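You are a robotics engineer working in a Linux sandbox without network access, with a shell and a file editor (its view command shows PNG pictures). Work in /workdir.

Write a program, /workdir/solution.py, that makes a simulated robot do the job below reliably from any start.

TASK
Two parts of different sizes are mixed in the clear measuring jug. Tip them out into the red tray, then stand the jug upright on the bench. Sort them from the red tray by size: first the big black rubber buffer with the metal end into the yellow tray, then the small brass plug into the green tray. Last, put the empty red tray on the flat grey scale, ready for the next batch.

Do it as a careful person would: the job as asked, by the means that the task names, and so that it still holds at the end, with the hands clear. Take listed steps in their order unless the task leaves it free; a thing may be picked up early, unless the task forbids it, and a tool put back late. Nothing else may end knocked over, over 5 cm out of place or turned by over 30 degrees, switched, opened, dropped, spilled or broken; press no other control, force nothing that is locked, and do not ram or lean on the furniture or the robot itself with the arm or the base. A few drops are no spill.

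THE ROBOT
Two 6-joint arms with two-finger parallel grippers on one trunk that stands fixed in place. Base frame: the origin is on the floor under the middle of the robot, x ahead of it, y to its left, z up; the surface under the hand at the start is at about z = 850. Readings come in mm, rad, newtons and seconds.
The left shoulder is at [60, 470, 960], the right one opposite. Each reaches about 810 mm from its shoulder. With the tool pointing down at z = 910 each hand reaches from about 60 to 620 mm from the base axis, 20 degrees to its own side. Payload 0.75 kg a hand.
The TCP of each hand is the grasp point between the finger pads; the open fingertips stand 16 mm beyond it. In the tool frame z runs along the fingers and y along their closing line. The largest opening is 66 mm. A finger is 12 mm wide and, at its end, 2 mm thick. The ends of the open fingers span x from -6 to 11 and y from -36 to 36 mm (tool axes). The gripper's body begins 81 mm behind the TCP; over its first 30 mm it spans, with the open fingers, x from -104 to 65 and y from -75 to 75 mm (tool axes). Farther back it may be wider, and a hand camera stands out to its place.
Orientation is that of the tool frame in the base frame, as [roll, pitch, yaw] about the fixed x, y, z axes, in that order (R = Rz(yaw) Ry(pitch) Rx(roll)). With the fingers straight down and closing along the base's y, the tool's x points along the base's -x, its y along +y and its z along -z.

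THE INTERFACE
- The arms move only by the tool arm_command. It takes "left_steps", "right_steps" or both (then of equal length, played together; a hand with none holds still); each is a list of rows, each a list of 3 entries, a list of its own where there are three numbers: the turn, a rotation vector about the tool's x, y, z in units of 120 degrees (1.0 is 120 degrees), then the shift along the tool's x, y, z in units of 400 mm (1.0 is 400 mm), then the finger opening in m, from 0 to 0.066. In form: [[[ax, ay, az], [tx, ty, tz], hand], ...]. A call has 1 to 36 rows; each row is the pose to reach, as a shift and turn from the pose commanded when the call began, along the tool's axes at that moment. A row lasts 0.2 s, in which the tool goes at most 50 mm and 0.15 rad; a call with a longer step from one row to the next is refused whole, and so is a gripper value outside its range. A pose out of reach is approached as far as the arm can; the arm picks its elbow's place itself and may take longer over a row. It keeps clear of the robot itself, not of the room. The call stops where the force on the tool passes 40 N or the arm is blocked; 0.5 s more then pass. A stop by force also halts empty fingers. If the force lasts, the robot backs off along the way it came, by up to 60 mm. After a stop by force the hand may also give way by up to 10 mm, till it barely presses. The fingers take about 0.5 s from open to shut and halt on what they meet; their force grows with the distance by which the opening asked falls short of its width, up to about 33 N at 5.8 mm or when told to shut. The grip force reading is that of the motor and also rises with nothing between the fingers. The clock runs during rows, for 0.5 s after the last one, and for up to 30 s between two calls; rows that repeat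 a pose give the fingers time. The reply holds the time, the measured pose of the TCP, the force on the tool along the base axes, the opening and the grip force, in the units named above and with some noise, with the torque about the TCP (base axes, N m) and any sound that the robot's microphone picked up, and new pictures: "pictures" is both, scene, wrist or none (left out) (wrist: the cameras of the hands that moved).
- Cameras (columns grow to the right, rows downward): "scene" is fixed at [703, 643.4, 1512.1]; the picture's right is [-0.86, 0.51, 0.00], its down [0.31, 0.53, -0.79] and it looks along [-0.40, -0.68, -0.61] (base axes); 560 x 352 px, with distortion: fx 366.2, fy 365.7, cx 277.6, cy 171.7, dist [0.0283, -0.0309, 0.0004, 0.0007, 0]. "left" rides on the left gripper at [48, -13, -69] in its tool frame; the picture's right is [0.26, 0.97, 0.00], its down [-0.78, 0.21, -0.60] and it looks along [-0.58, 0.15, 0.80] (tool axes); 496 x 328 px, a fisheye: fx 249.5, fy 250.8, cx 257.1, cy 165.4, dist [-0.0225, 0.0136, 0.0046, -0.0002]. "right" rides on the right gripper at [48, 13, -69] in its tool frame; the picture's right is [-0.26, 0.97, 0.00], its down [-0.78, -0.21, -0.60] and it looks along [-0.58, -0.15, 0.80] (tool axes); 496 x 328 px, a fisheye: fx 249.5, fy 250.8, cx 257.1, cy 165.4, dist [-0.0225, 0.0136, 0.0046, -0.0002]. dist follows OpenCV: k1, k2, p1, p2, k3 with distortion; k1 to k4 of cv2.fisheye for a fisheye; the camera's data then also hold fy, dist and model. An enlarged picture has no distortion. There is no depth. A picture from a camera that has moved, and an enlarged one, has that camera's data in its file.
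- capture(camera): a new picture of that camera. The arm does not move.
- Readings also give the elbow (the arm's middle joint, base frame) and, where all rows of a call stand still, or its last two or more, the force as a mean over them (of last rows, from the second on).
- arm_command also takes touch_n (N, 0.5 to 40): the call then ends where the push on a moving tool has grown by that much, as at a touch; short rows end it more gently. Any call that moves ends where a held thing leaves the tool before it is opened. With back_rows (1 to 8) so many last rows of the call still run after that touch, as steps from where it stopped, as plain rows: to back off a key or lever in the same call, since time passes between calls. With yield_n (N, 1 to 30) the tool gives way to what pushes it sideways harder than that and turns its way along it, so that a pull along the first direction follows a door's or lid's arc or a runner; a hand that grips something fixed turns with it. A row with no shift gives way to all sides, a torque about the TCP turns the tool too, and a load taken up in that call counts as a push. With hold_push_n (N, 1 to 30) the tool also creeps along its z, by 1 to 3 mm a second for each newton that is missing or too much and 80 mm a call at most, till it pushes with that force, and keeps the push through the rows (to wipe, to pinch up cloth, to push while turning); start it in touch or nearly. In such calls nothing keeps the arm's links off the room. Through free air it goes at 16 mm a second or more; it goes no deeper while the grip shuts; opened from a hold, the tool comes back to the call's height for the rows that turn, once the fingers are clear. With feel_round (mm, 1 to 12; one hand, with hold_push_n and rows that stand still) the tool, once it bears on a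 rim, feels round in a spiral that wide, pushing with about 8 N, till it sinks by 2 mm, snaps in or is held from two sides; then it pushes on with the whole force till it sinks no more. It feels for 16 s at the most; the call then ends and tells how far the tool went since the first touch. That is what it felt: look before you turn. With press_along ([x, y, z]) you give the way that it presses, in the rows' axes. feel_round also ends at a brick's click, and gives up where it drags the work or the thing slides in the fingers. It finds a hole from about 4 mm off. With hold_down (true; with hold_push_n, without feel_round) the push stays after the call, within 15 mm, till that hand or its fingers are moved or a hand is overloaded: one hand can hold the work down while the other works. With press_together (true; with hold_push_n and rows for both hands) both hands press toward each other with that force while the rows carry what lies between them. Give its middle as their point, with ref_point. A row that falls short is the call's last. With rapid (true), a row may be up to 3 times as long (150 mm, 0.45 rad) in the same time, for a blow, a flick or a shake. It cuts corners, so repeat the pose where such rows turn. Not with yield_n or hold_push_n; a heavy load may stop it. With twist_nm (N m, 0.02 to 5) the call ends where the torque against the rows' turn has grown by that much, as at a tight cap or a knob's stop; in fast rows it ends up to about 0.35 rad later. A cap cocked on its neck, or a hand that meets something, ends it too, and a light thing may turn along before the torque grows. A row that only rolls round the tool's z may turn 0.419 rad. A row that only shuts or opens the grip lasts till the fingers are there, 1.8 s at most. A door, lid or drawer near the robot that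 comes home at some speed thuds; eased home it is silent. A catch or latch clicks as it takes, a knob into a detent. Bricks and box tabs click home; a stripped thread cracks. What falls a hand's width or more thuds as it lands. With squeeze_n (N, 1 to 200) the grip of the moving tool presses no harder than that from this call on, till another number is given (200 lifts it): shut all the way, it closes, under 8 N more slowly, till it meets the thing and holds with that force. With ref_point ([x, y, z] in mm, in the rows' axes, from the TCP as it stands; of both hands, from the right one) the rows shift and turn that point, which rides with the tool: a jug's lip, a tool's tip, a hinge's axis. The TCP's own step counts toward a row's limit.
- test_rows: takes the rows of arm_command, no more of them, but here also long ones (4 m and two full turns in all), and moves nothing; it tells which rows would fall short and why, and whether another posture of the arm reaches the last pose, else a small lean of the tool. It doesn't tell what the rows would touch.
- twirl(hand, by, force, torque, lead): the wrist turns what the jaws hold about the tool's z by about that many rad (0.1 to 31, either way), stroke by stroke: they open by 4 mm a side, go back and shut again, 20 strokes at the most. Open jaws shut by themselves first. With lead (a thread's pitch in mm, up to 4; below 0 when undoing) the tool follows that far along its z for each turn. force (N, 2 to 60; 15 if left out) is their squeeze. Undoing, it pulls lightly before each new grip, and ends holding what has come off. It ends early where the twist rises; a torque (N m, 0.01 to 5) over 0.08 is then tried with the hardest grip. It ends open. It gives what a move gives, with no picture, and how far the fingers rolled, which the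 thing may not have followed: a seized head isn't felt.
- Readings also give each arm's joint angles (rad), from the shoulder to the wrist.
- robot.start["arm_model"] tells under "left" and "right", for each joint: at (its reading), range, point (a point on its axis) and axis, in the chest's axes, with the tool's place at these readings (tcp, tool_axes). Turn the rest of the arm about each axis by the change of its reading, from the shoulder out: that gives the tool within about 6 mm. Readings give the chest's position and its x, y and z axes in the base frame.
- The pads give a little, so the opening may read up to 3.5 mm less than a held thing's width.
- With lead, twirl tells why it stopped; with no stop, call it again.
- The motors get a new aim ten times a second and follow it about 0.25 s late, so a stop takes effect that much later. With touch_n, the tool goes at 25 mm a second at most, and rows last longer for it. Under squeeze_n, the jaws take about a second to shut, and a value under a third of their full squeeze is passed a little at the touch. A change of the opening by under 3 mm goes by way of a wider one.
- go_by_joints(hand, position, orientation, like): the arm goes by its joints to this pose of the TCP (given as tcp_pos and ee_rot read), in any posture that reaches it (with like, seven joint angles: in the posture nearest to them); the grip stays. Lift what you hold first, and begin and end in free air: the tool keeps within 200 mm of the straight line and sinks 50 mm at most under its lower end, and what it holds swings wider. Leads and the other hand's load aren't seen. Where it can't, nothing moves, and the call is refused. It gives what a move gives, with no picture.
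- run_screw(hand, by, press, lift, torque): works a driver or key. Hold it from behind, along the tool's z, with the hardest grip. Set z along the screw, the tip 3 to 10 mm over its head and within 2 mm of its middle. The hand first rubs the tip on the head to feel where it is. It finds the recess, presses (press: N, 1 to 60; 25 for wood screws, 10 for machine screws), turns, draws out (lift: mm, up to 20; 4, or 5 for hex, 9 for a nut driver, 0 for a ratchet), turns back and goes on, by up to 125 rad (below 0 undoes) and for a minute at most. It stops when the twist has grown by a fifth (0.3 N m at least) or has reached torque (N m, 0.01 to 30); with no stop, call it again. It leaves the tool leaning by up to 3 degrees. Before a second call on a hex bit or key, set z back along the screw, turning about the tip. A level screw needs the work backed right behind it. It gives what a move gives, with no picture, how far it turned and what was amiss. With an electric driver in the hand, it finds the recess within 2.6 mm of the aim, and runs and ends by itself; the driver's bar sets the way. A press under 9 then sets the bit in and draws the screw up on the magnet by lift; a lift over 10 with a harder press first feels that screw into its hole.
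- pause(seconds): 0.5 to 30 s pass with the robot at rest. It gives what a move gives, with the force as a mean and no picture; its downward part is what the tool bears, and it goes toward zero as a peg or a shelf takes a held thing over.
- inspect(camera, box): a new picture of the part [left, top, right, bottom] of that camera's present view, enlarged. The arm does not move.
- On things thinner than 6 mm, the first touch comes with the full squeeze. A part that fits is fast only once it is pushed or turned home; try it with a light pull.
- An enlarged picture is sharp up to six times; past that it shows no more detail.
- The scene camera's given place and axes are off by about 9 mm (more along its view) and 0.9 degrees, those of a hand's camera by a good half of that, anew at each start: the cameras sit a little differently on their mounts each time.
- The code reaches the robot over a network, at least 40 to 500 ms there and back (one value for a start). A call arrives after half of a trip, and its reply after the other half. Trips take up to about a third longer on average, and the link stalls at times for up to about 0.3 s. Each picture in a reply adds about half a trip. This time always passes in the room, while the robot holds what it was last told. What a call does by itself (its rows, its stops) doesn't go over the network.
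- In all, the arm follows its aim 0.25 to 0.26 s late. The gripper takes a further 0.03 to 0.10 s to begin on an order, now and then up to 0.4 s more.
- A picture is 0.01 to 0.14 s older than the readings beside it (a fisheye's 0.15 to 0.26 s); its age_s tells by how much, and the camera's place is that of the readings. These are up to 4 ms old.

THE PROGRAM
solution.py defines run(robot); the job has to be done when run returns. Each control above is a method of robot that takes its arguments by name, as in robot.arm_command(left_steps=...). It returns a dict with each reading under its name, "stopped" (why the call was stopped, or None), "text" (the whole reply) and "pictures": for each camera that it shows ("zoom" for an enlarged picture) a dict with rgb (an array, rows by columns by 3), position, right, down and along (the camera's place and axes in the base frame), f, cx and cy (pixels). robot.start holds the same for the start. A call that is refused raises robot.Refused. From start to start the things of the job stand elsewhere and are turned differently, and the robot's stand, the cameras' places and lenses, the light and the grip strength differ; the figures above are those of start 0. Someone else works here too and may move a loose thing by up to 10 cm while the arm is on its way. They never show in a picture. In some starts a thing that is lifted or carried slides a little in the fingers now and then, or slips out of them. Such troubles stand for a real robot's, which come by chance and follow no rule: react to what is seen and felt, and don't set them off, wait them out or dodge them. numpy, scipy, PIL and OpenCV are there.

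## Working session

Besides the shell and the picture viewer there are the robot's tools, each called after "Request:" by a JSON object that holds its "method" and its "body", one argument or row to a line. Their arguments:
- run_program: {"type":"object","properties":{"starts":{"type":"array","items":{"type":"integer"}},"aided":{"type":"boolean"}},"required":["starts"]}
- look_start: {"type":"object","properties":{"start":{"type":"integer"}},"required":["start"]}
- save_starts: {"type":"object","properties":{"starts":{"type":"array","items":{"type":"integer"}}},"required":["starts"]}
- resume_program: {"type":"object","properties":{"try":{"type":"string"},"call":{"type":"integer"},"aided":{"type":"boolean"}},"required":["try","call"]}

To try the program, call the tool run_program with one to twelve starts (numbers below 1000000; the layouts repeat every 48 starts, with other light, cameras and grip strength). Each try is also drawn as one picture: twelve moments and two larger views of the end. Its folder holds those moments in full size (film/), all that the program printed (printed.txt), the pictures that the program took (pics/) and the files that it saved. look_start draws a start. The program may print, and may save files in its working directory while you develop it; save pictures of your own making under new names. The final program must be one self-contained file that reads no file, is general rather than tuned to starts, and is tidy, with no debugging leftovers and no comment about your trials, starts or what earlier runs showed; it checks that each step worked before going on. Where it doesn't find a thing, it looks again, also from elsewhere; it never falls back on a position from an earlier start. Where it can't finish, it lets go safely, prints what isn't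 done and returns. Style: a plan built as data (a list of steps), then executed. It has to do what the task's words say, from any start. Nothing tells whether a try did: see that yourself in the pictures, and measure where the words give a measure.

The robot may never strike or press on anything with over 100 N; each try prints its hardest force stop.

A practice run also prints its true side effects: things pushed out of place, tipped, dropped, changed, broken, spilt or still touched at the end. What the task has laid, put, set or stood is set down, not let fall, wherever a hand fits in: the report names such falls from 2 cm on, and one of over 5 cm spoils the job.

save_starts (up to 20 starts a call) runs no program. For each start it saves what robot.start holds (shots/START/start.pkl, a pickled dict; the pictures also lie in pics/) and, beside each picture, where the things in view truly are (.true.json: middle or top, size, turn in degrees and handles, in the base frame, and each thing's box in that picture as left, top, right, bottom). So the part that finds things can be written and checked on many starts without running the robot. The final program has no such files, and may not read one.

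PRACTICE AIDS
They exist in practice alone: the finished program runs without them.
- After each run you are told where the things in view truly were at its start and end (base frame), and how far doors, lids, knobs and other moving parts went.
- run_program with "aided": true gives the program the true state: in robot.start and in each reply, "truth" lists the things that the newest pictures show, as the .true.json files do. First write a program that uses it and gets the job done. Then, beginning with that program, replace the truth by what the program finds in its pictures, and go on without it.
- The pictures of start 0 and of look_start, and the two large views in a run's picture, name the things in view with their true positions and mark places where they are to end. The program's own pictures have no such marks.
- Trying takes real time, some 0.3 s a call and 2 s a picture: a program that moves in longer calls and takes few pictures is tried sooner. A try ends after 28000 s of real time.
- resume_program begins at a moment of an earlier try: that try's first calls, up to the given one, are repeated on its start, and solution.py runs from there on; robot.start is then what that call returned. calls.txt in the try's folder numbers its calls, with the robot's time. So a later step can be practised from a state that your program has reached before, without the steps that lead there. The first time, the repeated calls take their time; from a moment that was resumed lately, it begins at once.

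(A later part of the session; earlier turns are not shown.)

Request:
{"method": "run_program", "body": {
  "starts": [0,4,19,31],
  "aided": true
}}

```text
start 0: the program ran to its end; ended at 202 s after 85 calls; force stops 0; side effects: none; picture: runs/010_start0/film.png
truly, at the start (base frame, mm): measuring jug middle [374.0, 285.0, 922.0], turned -90.0 degrees; parts tray middle [297.0, 39.0, 867.0], turned 157.0 degrees; packing top top [600.0, 145.0, 850.0], turned -90.0 degrees; rubber buffer middle [374.0, 280.0, 879.0], turned -90.0 degrees; parts tray middle [599.0, 254.0, 867.0], turned -175.0 degrees; brass plug middle [374.0, 320.0, 869.0], turned -90.0 degrees; parts tray middle [592.0, 40.0, 867.0], turned -93.0 degrees; flat scale pan top [432.0, -150.0, 868.0], turned -90.0 degrees; emergency stop button middle [490.0, -425.0, 920.0], slid to 0.0 (shut 0.0, open 8.0); reset button middle [490.0, -493.0, 901.0], slid to -0.0 (shut 0.0, open 4.0); stop button middle [490.0, -561.0, 901.0], slid to -0.0 (shut 0.0, open 4.0); start button middle [490.0, -629.0, 901.0], slid to -0.0 (shut 0.0, open 4.0); roller direction switch middle [560.0, -493.0, 907.0], turned to 90.0 degrees (shut 0.0, open 90.0); main switch middle [560.0, -425.0, 908.0], turned to 90.0 degrees (shut 0.0, open 90.0); mode switch middle [560.0, -561.0, 907.0], turned to 0.0 degrees (shut 0.0, open 90.0); speed dial middle [490.0, -697.0, 906.0], turned to 45.0 degrees (shut 0.0, open 90.0)
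truly, at the end (base frame, mm): measuring jug middle [375.0, 287.0, 922.0], turned -95.0 degrees; parts tray middle [290.0, 65.0, 867.0], turned 159.0 degrees; packing top top [600.0, 145.0, 850.0], turned -90.0 degrees; rubber buffer middle [307.0, 93.0, 879.0], turned 7.0 degrees; parts tray middle [599.0, 254.0, 867.0], turned -175.0 degrees; brass plug middle [233.0, 92.0, 867.0], turned 60.0 degrees; parts tray middle [592.0, 40.0, 867.0], turned -93.0 degrees; flat scale pan top [432.0, -150.0, 868.0], turned -90.0 degrees; emergency stop button middle [490.0, -425.0, 920.0], slid to 0.0 (shut 0.0, open 8.0); reset button middle [490.0, -493.0, 901.0], slid to -0.0 (shut 0.0, open 4.0); stop button middle [490.0, -561.0, 901.0], slid to -0.0 (shut 0.0, open 4.0); start button middle [490.0, -629.0, 901.0], slid to -0.0 (shut 0.0, open 4.0); roller direction switch middle [560.0, -493.0, 907.0], turned to 90.0 degrees (shut 0.0, open 90.0); main switch middle [560.0, -425.0, 908.0], turned to 90.0 degrees (shut 0.0, open 90.0); mode switch middle [560.0, -561.0, 907.0], turned to 0.0 degrees (shut 0.0, open 90.0); microfibre cloth middle [515.0, 544.0, 862.0]
truly, parts that move: emergency stop button slides from 0 (shut) to 8 (open) mm: 0 at the start, 0 to 0 on the way, 0 at the end; reset button slides from 0 (shut) to 4 (open) mm: -0 at the start, -0 to -0 on the way, -0 at the end; stop button slides from 0 (shut) to 4 (open) mm: -0 at the start, -0 to -0 on the way, -0 at the end; start button slides from 0 (shut) to 4 (open) mm: -0 at the start, -0 to -0 on the way, -0 at the end; roller direction switch turns from 0 (shut) to 90 (open) degrees: 90 at the start, 90 to 90 on the way, 90 at the end; main switch turns from 0 (shut) to 90 (open) degrees: 90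 at the start, 90 to 90 on the way, 90 at the end; mode switch turns from 0 (shut) to 90 (open) degrees: 0 at the start, 0 to 0 on the way, 0 at the end; speed dial turns from 0 (shut) to 90 (open) degrees: 45 at the start, 45 to 45 on the way, 45 at the end
Could not have the buffer in the red tray: the buffer is no longer where it was.
Could not have the buffer in the red tray: the buffer is no longer where it was.
Could not have the buffer in the red tray: the buffer is no longer where it was.
Could not have the buffer in the red tray: the buffer is no longer where it was.
Could not have the buffer in the red tray: the buffer is no longer where it was.
Not done: have the buffer in the red tray; have the plug in the red tray; put the buffer into the yellow tray; put the plug into the green tray; put the red tray on the scale; take the hands clear.

start 4: the program ran to its end; ended at 280 s after 132 calls; force stops 0; side effects: none; picture: runs/010_start4/film.png
truly, at the start (base frame, mm): measuring jug middle [320.0, 174.0, 922.0], turned -90.0 degrees; parts tray middle [286.0, -63.0, 867.0], turned 14.0 degrees; packing top top [600.0, 95.0, 850.0], turned -90.0 degrees; rubber buffer middle [320.0, 169.0, 879.0], turned -90.0 degrees; parts tray middle [528.0, 148.0, 867.0], turned 78.0 degrees; brass plug middle [320.0, 209.0, 869.0], turned -90.0 degrees; parts tray middle [491.0, -47.0, 867.0], turned -5.0 degrees; flat scale pan top [378.0, -261.0, 868.0], turned -90.0 degrees; flat scale middle [360.0, -261.0, 859.0], turned -90.0 degrees; flat scale tare button middle [274.0, -316.0, 869.0], slid to -0.0 (shut 0.0, open 2.0)
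truly, at the end (base frame, mm): measuring jug middle [334.0, 292.0, 922.0], turned -96.0 degrees; parts tray middle [380.0, -260.0, 885.0], turned -90.0 degrees; packing top top [600.0, 95.0, 850.0], turned -90.0 degrees; rubber buffer middle [531.0, 147.0, 874.0], turned 176.0 degrees; parts tray middle [528.0, 148.0, 867.0], turned 78.0 degrees; brass plug middle [492.0, -44.0, 869.0], turned -102.0 degrees; parts tray middle [491.0, -47.0, 867.0], turned -5.0 degrees; flat scale pan top [378.0, -261.0, 868.0], turned -90.0 degrees; sponge middle [290.0, 539.0, 866.0]; emergency stop button middle [490.0, -475.0, 920.0], slid to 0.0 (shut 0.0, open 8.0); flat scale tare button middle [274.0, -316.0, 869.0], slid to -0.0 (shut 0.0, open 2.0); reset button middle [490.0, -543.0, 901.0], slid to -0.0 (shut 0.0, open 4.0); stop button middle [490.0, -611.0, 901.0], slid to -0.0 (shut 0.0, open 4.0); flat scale middle [360.0, -261.0, 859.0], turned -90.0 degrees; main switch middle [560.0, -475.0, 908.0], turned to 90.0 degrees (shut 0.0, open 90.0); roller direction switch middle [560.0, -543.0, 907.0], turned to 90.0 degrees (shut 0.0, open 90.0)
truly, parts that move: flat scale tare button slides from 0 (shut) to 2 (open) mm: -0 at the start, -0 to -0 on the way, -0 at the end; emergency stop button slides from 0 (shut) to 8 (open) mm: 0 at the start, 0 to 0 on the way, 0 at the end; reset button slides from 0 (shut) to 4 (open) mm: -0 at the start, -0 to -0 on the way, -0 at the end; stop button slides from 0 (shut) to 4 (open) mm: -0 at the start, -0 to -0 on the way, -0 at the end; roller direction switch turns from 0 (shut) to 90 (open) degrees: 90 at the start, 90 to 90 on the way, 90 at the end; start button slides from 0 (shut) to 4 (open) mm: -0 at the start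, -0 to -0 on the way, -0 at the end; mode switch turns from 0 (shut) to 90 (open) degrees: 0 at the start, 0 to 0 on the way, 0 at the end; main switch turns from 0 (shut) to 90 (open) degrees: 90 at the start, 90 to 90 on the way, 90 at the end
Done.

start 19: the program ran to its end; ended at 312 s after 121 calls; force stops 0; side effects: none; picture: runs/010_start19/film.png
truly, at the start (base frame, mm): measuring jug middle [320.0, 201.0, 922.0], turned -90.0 degrees; parts tray middle [270.0, -27.0, 867.0], turned -66.0 degrees; packing top top [600.0, 95.0, 850.0], turned -90.0 degrees; rubber buffer middle [320.0, 196.0, 879.0], turned -90.0 degrees; parts tray middle [509.0, 181.0, 867.0], turned -16.0 degrees; brass plug middle [320.0, 236.0, 869.0], turned -90.0 degrees; parts tray middle [491.0, -44.0, 867.0], turned -85.0 degrees; flat scale pan top [378.0, -234.0, 868.0], turned -90.0 degrees; flat scale middle [360.0, -234.0, 859.0], turned -90.0 degrees; flat scale tare button middle [274.0, -289.0, 869.0], slid to -0.0 (shut 0.0, open 2.0); sponge middle [290.0, 566.0, 866.0]
truly, at the end (base frame, mm): measuring jug middle [337.0, 289.0, 922.0], turned -93.0 degrees; parts tray middle [265.0, -1.0, 867.0], turned -65.0 degrees; packing top top [600.0, 95.0, 850.0], turned -90.0 degrees; rubber buffer middle [271.0, -8.0, 879.0], turned -37.0 degrees; parts tray middle [509.0, 181.0, 867.0], turned -16.0 degrees; brass plug middle [269.0, 68.0, 867.0], turned -152.0 degrees; parts tray middle [491.0, -44.0, 867.0], turned -85.0 degrees; flat scale pan top [378.0, -234.0, 868.0], turned -90.0 degrees; sponge middle [290.0, 566.0, 866.0]; emergency stop button middle [490.0, -475.0, 920.0], slid to 0.0 (shut 0.0, open 8.0); flat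 scale tare button middle [274.0, -289.0, 869.0], slid to -0.0 (shut 0.0, open 2.0); reset button middle [490.0, -543.0, 901.0], slid to -0.0 (shut 0.0, open 4.0); spray bottle middle [510.0, 630.0, 985.0], turned -70.0 degrees; stop button middle [490.0, -611.0, 901.0], slid to -0.0 (shut 0.0, open 4.0); main switch middle [560.0, -475.0, 908.0], turned to 90.0 degrees (shut 0.0, open 90.0); microfibre cloth middle [515.0, 494.0, 862.0]
truly, parts that move: flat scale tare button slides from 0 (shut) to 2 (open) mm: -0 at the start, -0 to -0 on the way, -0 at the end; emergency stop button slides from 0 (shut) to 8 (open) mm: 0 at the start, 0 to 0 on the way, 0 at the end; reset button slides from 0 (shut) to 4 (open) mm: -0 at the start, -0 to -0 on the way, -0 at the end; stop button slides from 0 (shut) to 4 (open) mm: -0 at the start, -0 to -0 on the way, -0 at the end; main switch turns from 0 (shut) to 90 (open) degrees: 90 at the start, 90 to 90 on the way, 90 at the end; roller direction switch turns from 0 (shut) to 90 (open) degrees: 90 at the start, 90 to 90 on the way, 90 at the end; start button slides from 0 (shut) to 4 (open) mm: -0 at the start, -0 to -0 on the way, -0 at the end; print button slides from 0 (shut) to 4 (open) mm: -0 at the start, -0 to -0 on the way, -0 at the end
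Could not put the buffer into the yellow tray: the buffer is no longer where it was.
Could not put the buffer into the yellow tray: the buffer is no longer where it was.
Could not put the buffer into the yellow tray: the buffer is no longer where it was.
Could not put the buffer into the yellow tray: the buffer is no longer where it was.
Could not put the buffer into the yellow tray: the buffer is no longer where it was.
Not done: put the buffer into the yellow tray; put the plug into the green tray; put the red tray on the scale; take the hands clear.

start 31: the program ran to its end; ended at 302 s after 111 calls; force stops 0; side effects: none; picture: runs/010_start31/film.png
truly, at the start (base frame, mm): measuring jug middle [375.0, 135.0, 922.0], turned -90.0 degrees; parts tray middle [311.0, -110.0, 867.0], turned 18.0 degrees; packing top top [600.0, -5.0, 850.0], turned -90.0 degrees; rubber buffer middle [375.0, 130.0, 879.0], turned -90.0 degrees; parts tray middle [594.0, 108.0, 867.0], turned -79.0 degrees; brass plug middle [375.0, 170.0, 869.0], turned -90.0 degrees; parts tray middle [598.0, -103.0, 867.0], turned 96.0 degrees; flat scale pan top [433.0, -300.0, 868.0], turned -90.0 degrees; flat scale middle [415.0, -300.0, 859.0], turned -90.0 degrees; flat scale tare button middle [329.0, -355.0, 869.0], slid to -0.0 (shut 0.0, open 2.0)
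truly, at the end (base frame, mm): measuring jug middle [346.0, 172.0, 922.0], turned -64.0 degrees; parts tray middle [276.0, -76.0, 867.0], turned 9.0 degrees; packing top top [600.0, -5.0, 850.0], turned -90.0 degrees; rubber buffer middle [209.0, -59.0, 873.0], turned -141.0 degrees; parts tray middle [594.0, 108.0, 867.0], turned -79.0 degrees; brass plug middle [244.0, -43.0, 867.0], turned 163.0 degrees; parts tray middle [598.0, -103.0, 867.0], turned 96.0 degrees; flat scale pan top [433.0, -300.0, 868.0], turned -90.0 degrees; flat scale tare button middle [329.0, -355.0, 869.0], slid to -0.0 (shut 0.0, open 2.0); emergency stop button middle [490.0, -575.0, 920.0], slid to 0.0 (shut 0.0, open 8.0); flat scale middle [415.0, -300.0, 859.0], turned -90.0 degrees; reset button middle [490.0, -643.0, 901.0], slid to -0.0 (shut 0.0, open 4.0); microfibre cloth middle [516.0, 394.0, 862.0]; main switch middle [560.0, -575.0, 908.0], turned to 90.0 degrees (shut 0.0, open 90.0); stop button middle [490.0, -711.0, 901.0], slid to -0.0 (shut 0.0, open 4.0); roller direction switch middle [560.0, -643.0, 907.0], turned to 90.0 degrees (shut 0.0, open 90.0)
truly, parts that move: flat scale tare button slides from 0 (shut) to 2 (open) mm: -0 at the start, -0 to -0 on the way, -0 at the end; emergency stop button slides from 0 (shut) to 8 (open) mm: 0 at the start, 0 to 0 on the way, 0 at the end; reset button slides from 0 (shut) to 4 (open) mm: -0 at the start, -0 to -0 on the way, -0 at the end; main switch turns from 0 (shut) to 90 (open) degrees: 90 at the start, 90 to 90 on the way, 90 at the end; stop button slides from 0 (shut) to 4 (open) mm: -0 at the start, -0 to -0 on the way, -0 at the end; mode switch turns from 0 (shut) to 90 (open) degrees: 0 at the start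, 0 to 0 on the way, 0 at the end; start button slides from 0 (shut) to 4 (open) mm: -0 at the start, -0 to -0 on the way, -0 at the end; roller direction switch turns from 0 (shut) to 90 (open) degrees: 90 at the start, 90 to 90 on the way, 90 at the end
Could not tip the parts out of the jug into the red tray: the red tray is not to be seen.
Could not tip the parts out of the jug into the red tray: the jug is no longer where it was.
Could not tip the parts out of the jug into the red tray: the jug is not to be seen standing.
Could not tip the parts out of the jug into the red tray: the jug is no longer where it was.
Could not tip the parts out of the jug into the red tray: the jug is no longer where it was.
Not done: tip the parts out of the jug into the red tray; stand the jug upright on the bench; have the buffer in the red tray; have the plug in the red tray; put the buffer into the yellow tray; put the plug into the green tray; put the red tray on the scale; take the hands clear.
```

```bash
cd /workdir; ls runs; wc -l src/*.py; cat runs/010_start0/notes.txt | head -100
```

```text
004_start15
005_start15
005_start3
006_start15
006_start3
007_start15
008_start0
008_start19
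008_start31
008_start4
008_start42
008_start6
009_start6
010_start0
010_start19
010_start31
010_start4
  232 src/a_geom.py
  207 src/b_view.py
  249 src/c_survey.py
   89 src/d_parts.py
  127 src/e_shapes.py
  275 src/g_arm.py
   56 src/h_pour.py
  130 src/i_grips.py
  397 src/j_job.py
 1762 total
[0] == get_bearings
[3] look scene gry  red [292.   18.1 -22.7]
[4] look left ry  red [302.6  33.7 -23.2]
[5] look right   red [302.6  33.7 -23.2]
[5] == pour red
[7] look left gry  red [305.1  39.  -22.9]
[7] spot_jug (0.62 [382.  302.8   1.5])
[9] look left ry  red [307.   35.7 -22.7]
[10] refit_jug 0.68 [384.  300.3   1.6]
[14] look left g  red [305.1  38.  -22.9]
[14] refit_jug 0.56 [382.5 298.8   1.6]
[19] follow left touch err [-0.6 -1.3  0.7]
[20] close_in left err [0.2 1.4 0.3] gap 6.40
[23] look scene gry  red [304.9  37.2 -23.1]
[25] look scene gry  red [304.7  37.1 -23.2]
[27] look scene gry  red [304.4  36.7 -23.2]
[29] look scene gry  red [304.5  36.9 -23.2]
[31] look scene gry  red [296.8  63.6 -21.1]
[33] look scene gry  red [296.7  63.4 -21.1]
[35] look scene gry  red [296.6  63.1 -21. ]
[37] look scene gry  red [296.5  62.9 -21.1]
[41] look right r  red [295.3  62.6 -21.2]
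[42] fit_part buffer 1 <[191.8 114.1 868.2] tilt127 yaw-61> 0.65
[42] fit_part plug 1 <[238.8  89.3 868.6] tilt101 yaw127> 0.87
[42] == stand_jug red
[46] follow left touch err [ 0.7 -1.6  4.4]
[49] put_down left <[385.5 203.9 935.9] tilt120 yaw1>
[51] look left g  red [294.5  62.6 -21.2]
[51] refit_jug 0.57 [383.3 301.    1.5]
[52] == bring buffer red
[55] look left r  red [298.4  64.5 -21.5]
[56] fit_part buffer 1 <[188.4   1.  869. ] tilt119 yaw59> 0.77
[58] look left ry  red [300.7  64.3 -21.4]
[59] fit_part buffer 2 <[182.4   6.  878.1] tilt9 yaw-0> 0.12
[59] FAILED the buffer is no longer where it was
[59] == g False
[59] let_go
[59] == bring buffer red
[61] look left r  red [301.1  64.  -21.4]
[62] fit_part buffer 1 <[182.4  22.  870. ] tilt90 yaw150> 0.90
[64] look left ry  red [302.7  63.5 -21.4]
[65] fit_part buffer 2 <[122.4  89.  869.8] tilt90 yaw-122> 0.00
[65] FAILED the buffer is no longer where it was
[65] == g False
[65] let_go
[65] == bring buffer red
[67] look left r  red [302.8  63.2 -21.3]
[68] fit_part buffer 1 <[181.1  15.  868.4] tilt125 yaw-0> 0.80
[70] look left ry  red [303.1  62.9 -21.4]
[71] fit_part buffer 2 <[185.1  13.  880. ] tilt18 yaw128> 0.12
[71] FAILED the buffer is no longer where it was
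[71] == g False
[71] let_go
[71] == bring buffer red
[73] look left r  red [303.1  62.8 -21.3]
[74] fit_part buffer 1 <[187.1   4.6 868.4] tilt125 yaw60> 0.76
[76] look left ry  red [303.1  62.7 -21.4]
[77] fit_part buffer 2 <[186.6  11.1 878.3] tilt11 yaw126> 0.09
[77] FAILED the buffer is no longer where it was
[77] == g False
[77] let_go
[77] == bring buffer red
[79] look left r  red [303.   62.6 -21.4]
[80] fit_part buffer 1 <[181.   15.1 868.4] tilt125 yaw-0> 0.75
[82] look left ry  red [303.   62.5 -21.4]
[83] fit_part buffer 2 <[186.   12.1 878.9] tilt13 yaw180> 0.10
[83] FAILED the buffer is no longer where it was
[83] == g False
[83] let_go
[83] == stand_clear
[85] cpu 62.51
```

```bash
cd /workdir; cat src/a_geom.py src/b_view.py
```

```text
"""Tip two parts out of a jug, sort them into trays and put the emptied tray on the scale.

The trays and the fingers, whose shapes are known, serve as calibration targets: every
picture refines the arms' joint offsets, the cameras' mounts and the trays' places together.
Lengths are in mm, angles in rad, poses are 4 x 4 matrices in the base frame.
"""
import itertools
from collections import namedtuple
from functools import cached_property

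import cv2
import numpy as np
from scipy.ndimage import binary_fill_holes, map_coordinates
from scipy.spatial import ConvexHull
from scipy.spatial.transform import Rotation

BENCH = 850.0
NEAR = 400.0   # up to this x, the air over the bench is the robot's own
UP = np.array([0.0, 0.0, 1.0])
inv, norm, rad = np.linalg.inv, np.linalg.norm, np.radians


class Trouble(Exception):
    """A step did not work out."""


# ---------------------------------------------------------------- geometry

def turn(vector):
    return cv2.Rodrigues(np.array(vector, float))[0]


def turn_y(angle):
    c, s = np.cos(angle), np.sin(angle)
    return np.array([[c, 0, s], [0, 1, 0], [-s, 0, c]])


def turn_z(angle):
    c, s = np.cos(angle), np.sin(angle)
    return np.array([[c, -s, 0], [s, c, 0], [0, 0, 1]])


def turn_vector(rotation):
    return Rotation.from_matrix(rotation).as_rotvec()


def frame(rotation=np.eye(3), position=(0, 0, 0)):
    pose = np.eye(4)
    pose[:3, :3], pose[:3, 3] = rotation, position
    return pose


def nudge(six):
    """The pose of a small shift and rotation vector."""
    return frame(turn(six[3:6]), six[:3])


def shifted(pose, by):
    return frame(position=by) @ pose


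def standing(place, height=BENCH):
    """The pose of an upright thing at (x, y, yaw)."""
    return frame(turn_z(place[2]), (place[0], place[1], height))


def place_of(pose):
    return np.array([pose[0, 3], pose[1, 3], np.arctan2(pose[1, 0], pose[0, 0])])


def carry(pose, points):
    return np.asarray(points, float) @ pose[:3, :3].T + pose[:3, 3]


def unit(vectors):
    return vectors / (norm(vectors, axis=-1, keepdims=True) + 1e-12)


def wrap(angle, period=2 * np.pi):
    return (angle + period / 2) % period - period / 2


def ring(radius, z, count=24):
    angles = np.arange(count) * 2 * np.pi / count
    return np.c_[radius * np.cos(angles), radius * np.sin(angles), np.full(count, float(z))]


def leaning(heading, lean, roll=0.0):
    """Tool axes that lean from straight down towards a heading, rolled about the fingers."""
    return turn_z(heading) @ turn_y(np.pi - lean) @ turn_z(roll)


def between(start, end, step, swing=0.1):
    """Evenly spaced poses on the straight way from start to end, without the start."""
    spin, shift = turn_vector(start[:3, :3].T @ end[:3, :3]), end[:3, 3] - start[:3, 3]
    count = int(np.ceil(max(norm(shift) / step, norm(spin) / swing, 1e-6)))
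    return [frame(start[:3, :3] @ turn(spin * k / count), start[:3, 3] + shift * k / count)
            for k in range(1, count + 1)]


def beyond(*excesses):
    """The signed distance from a solid, given how far points lie beyond each of its square-set faces."""
    excess = np.stack(np.broadcast_arrays(*excesses))
    return norm(excess.clip(0), axis=0) + excess.max(0).clip(max=0)


def jacobian(function, at, steps):
    value = function(at)
    return value, np.stack([(function(at + step) - value) / norm(step) for step in np.diag(steps)], axis=1)


def climb(score, at, steps, halvings=3):
    """Go uphill by ever smaller steps along each axis. Returns the score and the place reached."""
    at, best = np.array(at, float), score(np.array(at, float))
    moves = [sign * step for step in np.diag(steps) if step.any() for sign in (1, -1)]
    for size in 0.5 ** np.arange(halvings + 1):
        for _ in range(12):
            before = best
            for move in moves:
                value = score(at + size * move)
                if value > best:
                    at, best = at + size * move, value
            if best == before:
                break
    return best, at


# ---------------------------------------------------------------- the arms' kinematics

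SIDE = {"left": 1, "right": -1}
OTHER = {"left": "right", "right": "left"}
UPPER_ARM, FOREARM, HAND = np.array([60.0, 0, 300.0]), 300.0, 200.0
JOINT_LOW = np.array([-3.054, -1.815, 0.035, -3.054, -1.833, -3.054])
JOINT_HIGH = np.array([3.054, 1.222, 3.107, 3.054, 2.199, 3.054])


def shoulder(hand):
    return np.array([60.0, 470.0 * SIDE[hand], 960.0])


def skeleton(hand, q):
    """The tool's pose and the places of the elbow and the wrist at joint angles q."""
    sense = -SIDE[hand]
    upper = turn_z(sense * q[0]) @ turn_y(q[1])
    fore = upper @ turn_y(q[2])
    axes = fore @ turn_z(sense * q[3]) @ turn_y(q[4]) @ turn_z(sense * q[5])
    elbow = shoulder(hand) + upper @ UPPER_ARM
    wrist = elbow + FOREARM * fore[:, 2]
    return frame(axes, wrist + HAND * axes[:, 2]), elbow, wrist


def forward(hand, q):
    return skeleton(hand, q)[0]


def inverse(hand, pose):
    """Joint angles (elbow up, wrist bent forward) for a tool pose; None where out of reach."""
    sense, upper = -SIDE[hand], norm(UPPER_ARM)
    wrist = pose[:3, 3] - HAND * pose[:3, 2] - shoulder(hand)
    cosine = (wrist @ wrist - upper ** 2 - FOREARM ** 2) / (2 * upper * FOREARM)
    if abs(cosine) > 1:
        return None
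    bend, crank = np.arccos(cosine), np.arctan2(UPPER_ARM[0], UPPER_ARM[2])
    waist = np.arctan2(wrist[1], wrist[0])
    pitch = (np.arctan2(norm(wrist[:2]), wrist[2]) - crank
             - np.arctan2(FOREARM * np.sin(bend), upper + FOREARM * cosine))
    rest = (turn_z(waist) @ turn_y(pitch + bend + crank)).T @ pose[:3, :3]
    q = np.array([sense * waist, pitch, bend + crank, sense * np.arctan2(rest[1, 2], rest[0, 2]),
                  np.arccos(np.clip(rest[2, 2], -1, 1)), sense * np.arctan2(rest[2, 1], -rest[2, 0])])
    return q if np.all((q >= JOINT_LOW) & (q <= JOINT_HIGH)) else None


def ease(hand, pose):
    """How far (rad) a pose is from joint stops, a stretched elbow and a straight wrist."""
    q = inverse(hand, pose)
    if q is None:
        return -1.0
    return min((q - JOINT_LOW).min(), (JOINT_HIGH - q).min(), (q[2] - 0.5) / 2, q[4] - 0.25)


def read_pose(reading, hand):
    return frame(Rotation.from_euler("xyz", reading[hand + "_ee_rot"]).as_matrix(), reading[hand + "_tcp_pos"])


def read_joints(reading, hand):
    return np.array(reading[hand + "_joint angles"])[[0, 1, 3, 4, 5, 6]]


# ---------------------------------------------------------------- the hand's shape

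OPEN, FINGER_TIP = 66.0, 15.5
PAD = np.array([3.0, 0.0, 0.0])
HAND_BODY = np.array([*itertools.product(np.linspace(-104, 65, 6), np.linspace(-75, 75, 5), (-81, -130)),
                      *itertools.product((30, 68), (-33, 33), (-62,))])


def arm_points(hand, q):
    """Points on the forearm, the gripper's body and its camera."""
    tool, elbow, wrist = skeleton(hand, q)
    spine = np.vstack([np.linspace(elbow, wrist, 6), carry(tool, (0, 0, -160))])
    return np.vstack([carry(tool, HAND_BODY), *(spine + 45 * way for way in (*ring(1, 0, 6), -UP))])


def finger_section(back, gap):
    """Least x, greatest x, inner y, outer y and z of a finger, so far back from its tip."""
    return -1.5 - 0.33 * back, 8.3 + 0.21 * back, gap / 2, gap / 2 + 1.2 + 0.39 * back, FINGER_TIP - back


def finger_corners(gap, side, backs):
    return np.array([(x, side * y, z) for x0, x1, y0, y1, z in (finger_section(b, gap) for b in backs)
                     for x in (x0, x1) for y in (y0, y1)])


def fingers(gap):
    return np.vstack([finger_corners(gap, side, (0, 20, 40, 60)) for side in (1, -1)])


def finger_outline(gap):
    """Points, directions and outward normals of the open fingers' outline in their camera."""
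    rows = []
    for side in (1, -1):
        for back in np.linspace(3, 22, 8):
            _, x, _, y, z = finger_section(back, gap)
            rows.append([(x, side * y, z), (0.21, side * 0.39, -1), (1, 0, 0)])
        for x in np.linspace(0.5, 6.3, 6):
            rows.append([(x, side * gap / 2, FINGER_TIP), (1, 0, 0), (0, 0, 1)])
        for back in np.linspace(3, 35, 8):
            x, _, y, _, z = finger_section(back, gap)
            rows.append([(x, side * (y + 0.08 * back), z), (-0.33, side * 0.08, -1), (-1, 0, 0)])
    return np.array(rows, float).transpose(1, 0, 2)


# ---------------------------------------------------------------- pictures

def sample(image, pixels, outside=np.nan):
    return map_coordinates(image, [pixels[..., 1], pixels[..., 0]], order=1, cval=outside)


def blur(image, sigma):
    return cv2.GaussianBlur(image.astype(np.float32), (0, 0), sigma)


def fill_hull(image, pixels, value=1):
    hull = cv2.convexHull(np.clip(pixels * 8, -1e5, 1e5).astype(np.int32))
    cv2.fillConvexPoly(image, hull, value, shift=3)


def edge_field(rgb, valid, size=1.0):
    """Faint and strong edges alike, as complex numbers of length up to 1 at twice their normal's angle."""
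    valid = cv2.erode(valid, np.ones((2 * round(3 * size) + 1,) * 2, np.uint8)) > 0.99
    by_row, by_column = np.gradient(blur(np.log(rgb + 30.0), 0.9 * size), axis=(0, 1))
    slope = by_column + 1j * by_row
    power = (abs(slope) ** 2).sum(2) * valid
    noise = np.median(power[valid]) if valid.any() else 0
    field = (slope ** 2).sum(2) * valid / (blur(power, 3 * size) + 2 * noise + 1e-7)
    field = sum(part * (blur(image, 2 * size) - 0.7 * blur(image, 8 * size)) for part, image in ((1, field.real), (1j, field.imag)))
    return (field / np.maximum(abs(field), 0.4)).astype(np.complex64)


def camera_pose(picture):
    u, _, v = np.linalg.svd(np.c_[picture["right"], picture["down"], picture["along"]])
    return frame(u @ v, picture["position"])


class View:
    """A picture with the arm's readings at that time; `pose` is the camera's best known pose."""

    def __init__(self, camera, picture, reading, mounts):
        self.camera, self.picture, self.rgb = camera, picture, picture["rgb"]
        self.given = self.pose = camera_pose(picture)
        self.focal = picture["f"]
        self.arms = {hand: read_joints(reading, hand) for hand in SIDE}
        self.gaps = {hand: reading[hand + "_finger_gap"] for hand in SIDE}
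        self.mount = mounts.get(camera)

    def project(self, points, pose=None):
        pose, lens = self.pose if pose is None else pose, self.picture
        local = (np.asarray(points, float) - pose[:3, 3]) @ pose[:3, :3]
        x, y, z = local[..., 0], local[..., 1], local[..., 2]
        if lens.get("model") == "fisheye":
            radius = np.hypot(x, y) + 1e-9
            angle = np.arctan2(radius, z)
            scale = angle * np.polyval([*lens["dist"][3::-1], 1], np.minimum(angle, 1.5) ** 2) / radius
            x, y = x * scale, y * scale
        else:
            x, y = x / np.maximum(z, 1), y / np.maximum(z, 1)
            if "dist" in lens:
                k1, k2, p1, p2, k3 = lens["dist"]
                r2 = np.minimum(x * x + y * y, 1.5)
                gain = np.polyval([k3, k2, k1, 1], r2)
                x, y = (x * gain + 2 * p1 * x * y + p2 * (r2 + 2 * x * x),
                        y * gain + 2 * p2 * x * y + p1 * (r2 + 2 * y * y))
        return np.stack([x * lens["f"] + lens["cx"], y * lens.get("fy", lens["f"]) + lens["cy"]], axis=-1)

    def outline(self, points, along, outward, pose=None):
        """Pixels of outline points and the outward normals there."""
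        pixels = self.project(points, pose)
        normals = unit(self.project(points + 0.3 * along, pose) - pixels)[..., ::-1] * [1, -1]
        side = ((self.project(points + 0.3 * outward, pose) - pixels) * normals).sum(-1, keepdims=True)
        return pixels, np.where(side < 0, -normals, normals)

    def plan(self, image, corner, shape, cell, height, outside=0.0):
        """The image laid onto a level plane: rows run along x and columns along y."""
        x, y = np.mgrid[:shape[0], :shape[1]] * cell
        pixels = self.project(np.stack([x + corner[0], y + corner[1], np.full(shape, height)], axis=-1))
        return cv2.remap(image.astype(np.float32), pixels.astype(np.float32), None, cv2.INTER_LINEAR,
                         borderValue=outside)

    def mask(self, *solids):
        """1 where any of these convex solids, each given by its points, appears."""
        image = np.zeros(self.rgb.shape[:2], np.uint8)
        for points in solids:
            ahead = unit(points - self.pose[:3, 3]) @ self.pose[:3, 2] > 0.2
            if ahead.sum() > 2:
                fill_hull(image, self.project(points[ahead]))
        return image.astype(np.float32)

    @cached_property
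    def plain(self):
        """1 where neither the robot nor a blind is in the way."""
        return self.clear

    def blind(self, solids):
        self.plain = self.clear * (1 - self.mask(*solids))

    @cached_property
    def clear(self):
        """1 where the robot does not hide the room."""
        hidden = np.zeros(self.rgb.shape[:2], np.uint8)
        if self.mount is None:
            for hand, q in self.arms.items():
                tool, elbow, wrist = skeleton(hand, q)
                jaws = [finger_corners(self.gaps[hand], side, (0, 70)) for side in (1, -1)]
                body = np.array(list(itertools.product((-100, 40), (-60, 60), (-81, -130))))
                ball = np.array(list(itertools.product((-25, 25), repeat=3)))
                links = [np.vstack([a + ball, b + ball]) for a, b in
                         ((shoulder(hand), elbow), (elbow, wrist), (wrist, carry(tool, (0, 0, -100))))]
                for solid in links + [carry(tool, points) for points in jaws + [body]]:
                    if ((solid - self.pose[:3, 3]) @ self.pose[:3, 2]).min() > 20:
                        fill_hull(hidden, self.project(solid))
        else:
            gap = self.gaps[self.camera]
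            for side in (1, -1):
                knuckle = itertools.product((-25, 27), (side * (gap / 2 + 3), side * (gap / 2 + 32)), (-30, -70))
                for solid in (finger_corners(gap, side, np.linspace(0, 70, 15)), np.array(list(knuckle))):
                    fill_hull(hidden, self.project(solid, self.mount))
            margin = 2 * int(0.012 * self.focal) + 1
            hidden = cv2.dilate(hidden, np.ones((margin, margin), np.uint8))
        return 1 - hidden.astype(np.float32)

    @cached_property
    def grey(self):
        """The colour of the picture's bright, dull parts, which are mostly the bench."""
        rgb = self.rgb.astype(np.float32)
        total = rgb.sum(2)
        dull = (total > 240) & (rgb.max(2) < 250) & (np.ptp(rgb, axis=2) < 0.11 * total)
        return np.median(rgb[dull], axis=0) if dull.mean() > 0.01 else np.full(3, 120, np.float32)

    @cached_property
    def colour(self):
        """The picture without its colour cast."""
        return self.rgb * (self.grey.mean() / self.grey)

    @cached_property
    def brightness(self):
        return blur(np.log(self.rgb.mean(2) + 30), 0.8)

    @cached_property
    def paints(self):
        """For each tray colour: how strong it is, and where it is."""
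        red, green, blue = np.moveaxis(self.colour, 2, 0)
        total = red + green + blue + 40
        strength = {"red": red - (green + blue) / 2, "green": green - (red + blue) / 2,
                    "yellow": (red + green) / 2 - blue}
        where = {"red": (red - np.maximum(green, blue) > 0.12 * total) & (green - blue < 0.45 * (red - blue)),
                 "green": (green - red > 0.07 * total) & (green - blue > 0.02 * total),
                 "yellow": (np.minimum(red, green) - blue > 0.10 * total) & (green > 0.6 * red) & (red > 0.9 * green)}
        patch = np.ones((2 * int(min(0.02 * self.focal, 8)) + 1,) * 2, np.uint8)
        whole = {name: cv2.morphologyEx(cv2.medianBlur(where[name].astype(np.uint8), 3), cv2.MORPH_CLOSE, patch)
                 for name in where}
        return {name: (blur(strength[name], 0.7), whole[name].astype(np.float32)) for name in where}

    @cached_property
    def materials(self):
        """For each material of the parts: from -1 where it is not, by 0 where unsure, to 1 where it is."""
        red, green, blue = np.moveaxis(blur(self.colour, 0.8), 2, 0)
        total = red + green + blue + 40
        light = (total - 40) / self.grey.sum()
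        brass = np.minimum(((green - blue) / total - 0.08) / 0.02, (red - 0.9 * green) / 5).clip(-1, 1)
        brass[binary_fill_holes(brass > 0) & (light > 1.0)] = 1
        dull = ((0.1 - abs(red - green) / total) / 0.03).clip(-1, 1)
        dark = ((0.6 - light) / 0.1).clip(-1, 1)
        free = self.clear * (1 - brass.clip(0))
        rubber, metal = np.minimum(dull, dark) * free, np.minimum(dull, 0.5 - 0.5 * dark) * free
        return {"brass": (brass + 0.7 * rubber.clip(0)).clip(-1, 1) * self.clear, "rubber": rubber,
                "black": np.minimum(dull, ((0.36 - light) / 0.08).clip(-1, 1)) * free,
                "metal": metal, "mirror": metal.clip(0) - 0.3 * rubber.clip(0)}

    @cached_property
    def edges(self):
        return edge_field(self.rgb, self.clear, max(1.0, self.focal / 330))

    def support(self, points, along):
        """For points of a line, how well an edge runs along it (up to 1), and whether they are in view."""
        pixels = self.project(points)
        way = (self.project(points + 0.3 * along) - pixels) @ [1, 1j]
        return -(sample(self.edges, pixels, 0) * np.conj(way / abs(way)) ** 2).real, sample(self.plain, pixels, 0)

    def snap(self, image, pixels, normals, reach, least, region=None):
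        """Find the steepest fall of the image along each normal, within reach pixels.

        With a region, the fall has to lead out of it. Returns which were found, and where.
        """
        steps = np.arange(-np.ceil(reach) - 3, np.ceil(reach) + 3.1, 0.5)
        line = pixels[:, None] + steps[:, None] * normals[:, None]
        values = sample(image, line)
        fall = np.nan_to_num(values[:, 5:-7] - values[:, 7:-5])
        allowed = np.ones_like(fall, bool)
        if region is not None:
            inside, free = sample(region, line), sample(self.plain, line)
            allowed = (inside[:, :-12] > 0.5) & (inside[:, 12:] < 0.5) & (free[:, 6:-6] > 0.9)
        rows, best = np.arange(len(pixels)), np.where(allowed, fall, 0).argmax(1)
        middle = np.clip(best, 1, fall.shape[1] - 2)
        before, peak, after = (fall[rows, middle + k] for k in (-1, 0, 1))
        found = (best == middle) & (peak > least) & (peak >= np.maximum(before, after))
        offset = steps[6:-6][middle] + 0.25 * (before - after) / np.minimum(before - 2 * peak + after, -1e-6)
        return found, pixels + offset[:, None] * normals


def box_around(view, points, margin=0.0):
    """The square of a camera's picture that holds the points, as far as the picture goes."""
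    height, width = view.rgb.shape[:2]
    pixels = np.clip(view.project(points), 0, [width, height])
    low, high = pixels.min(0) - margin, pixels.max(0) + margin
    half = np.maximum((high - low) / 2, 20)
    middle = (low + high) / 2
    return [int(v) for v in np.clip(np.r_[middle - half, middle + half], 0, [width - 1, height - 1] * 2)]
```

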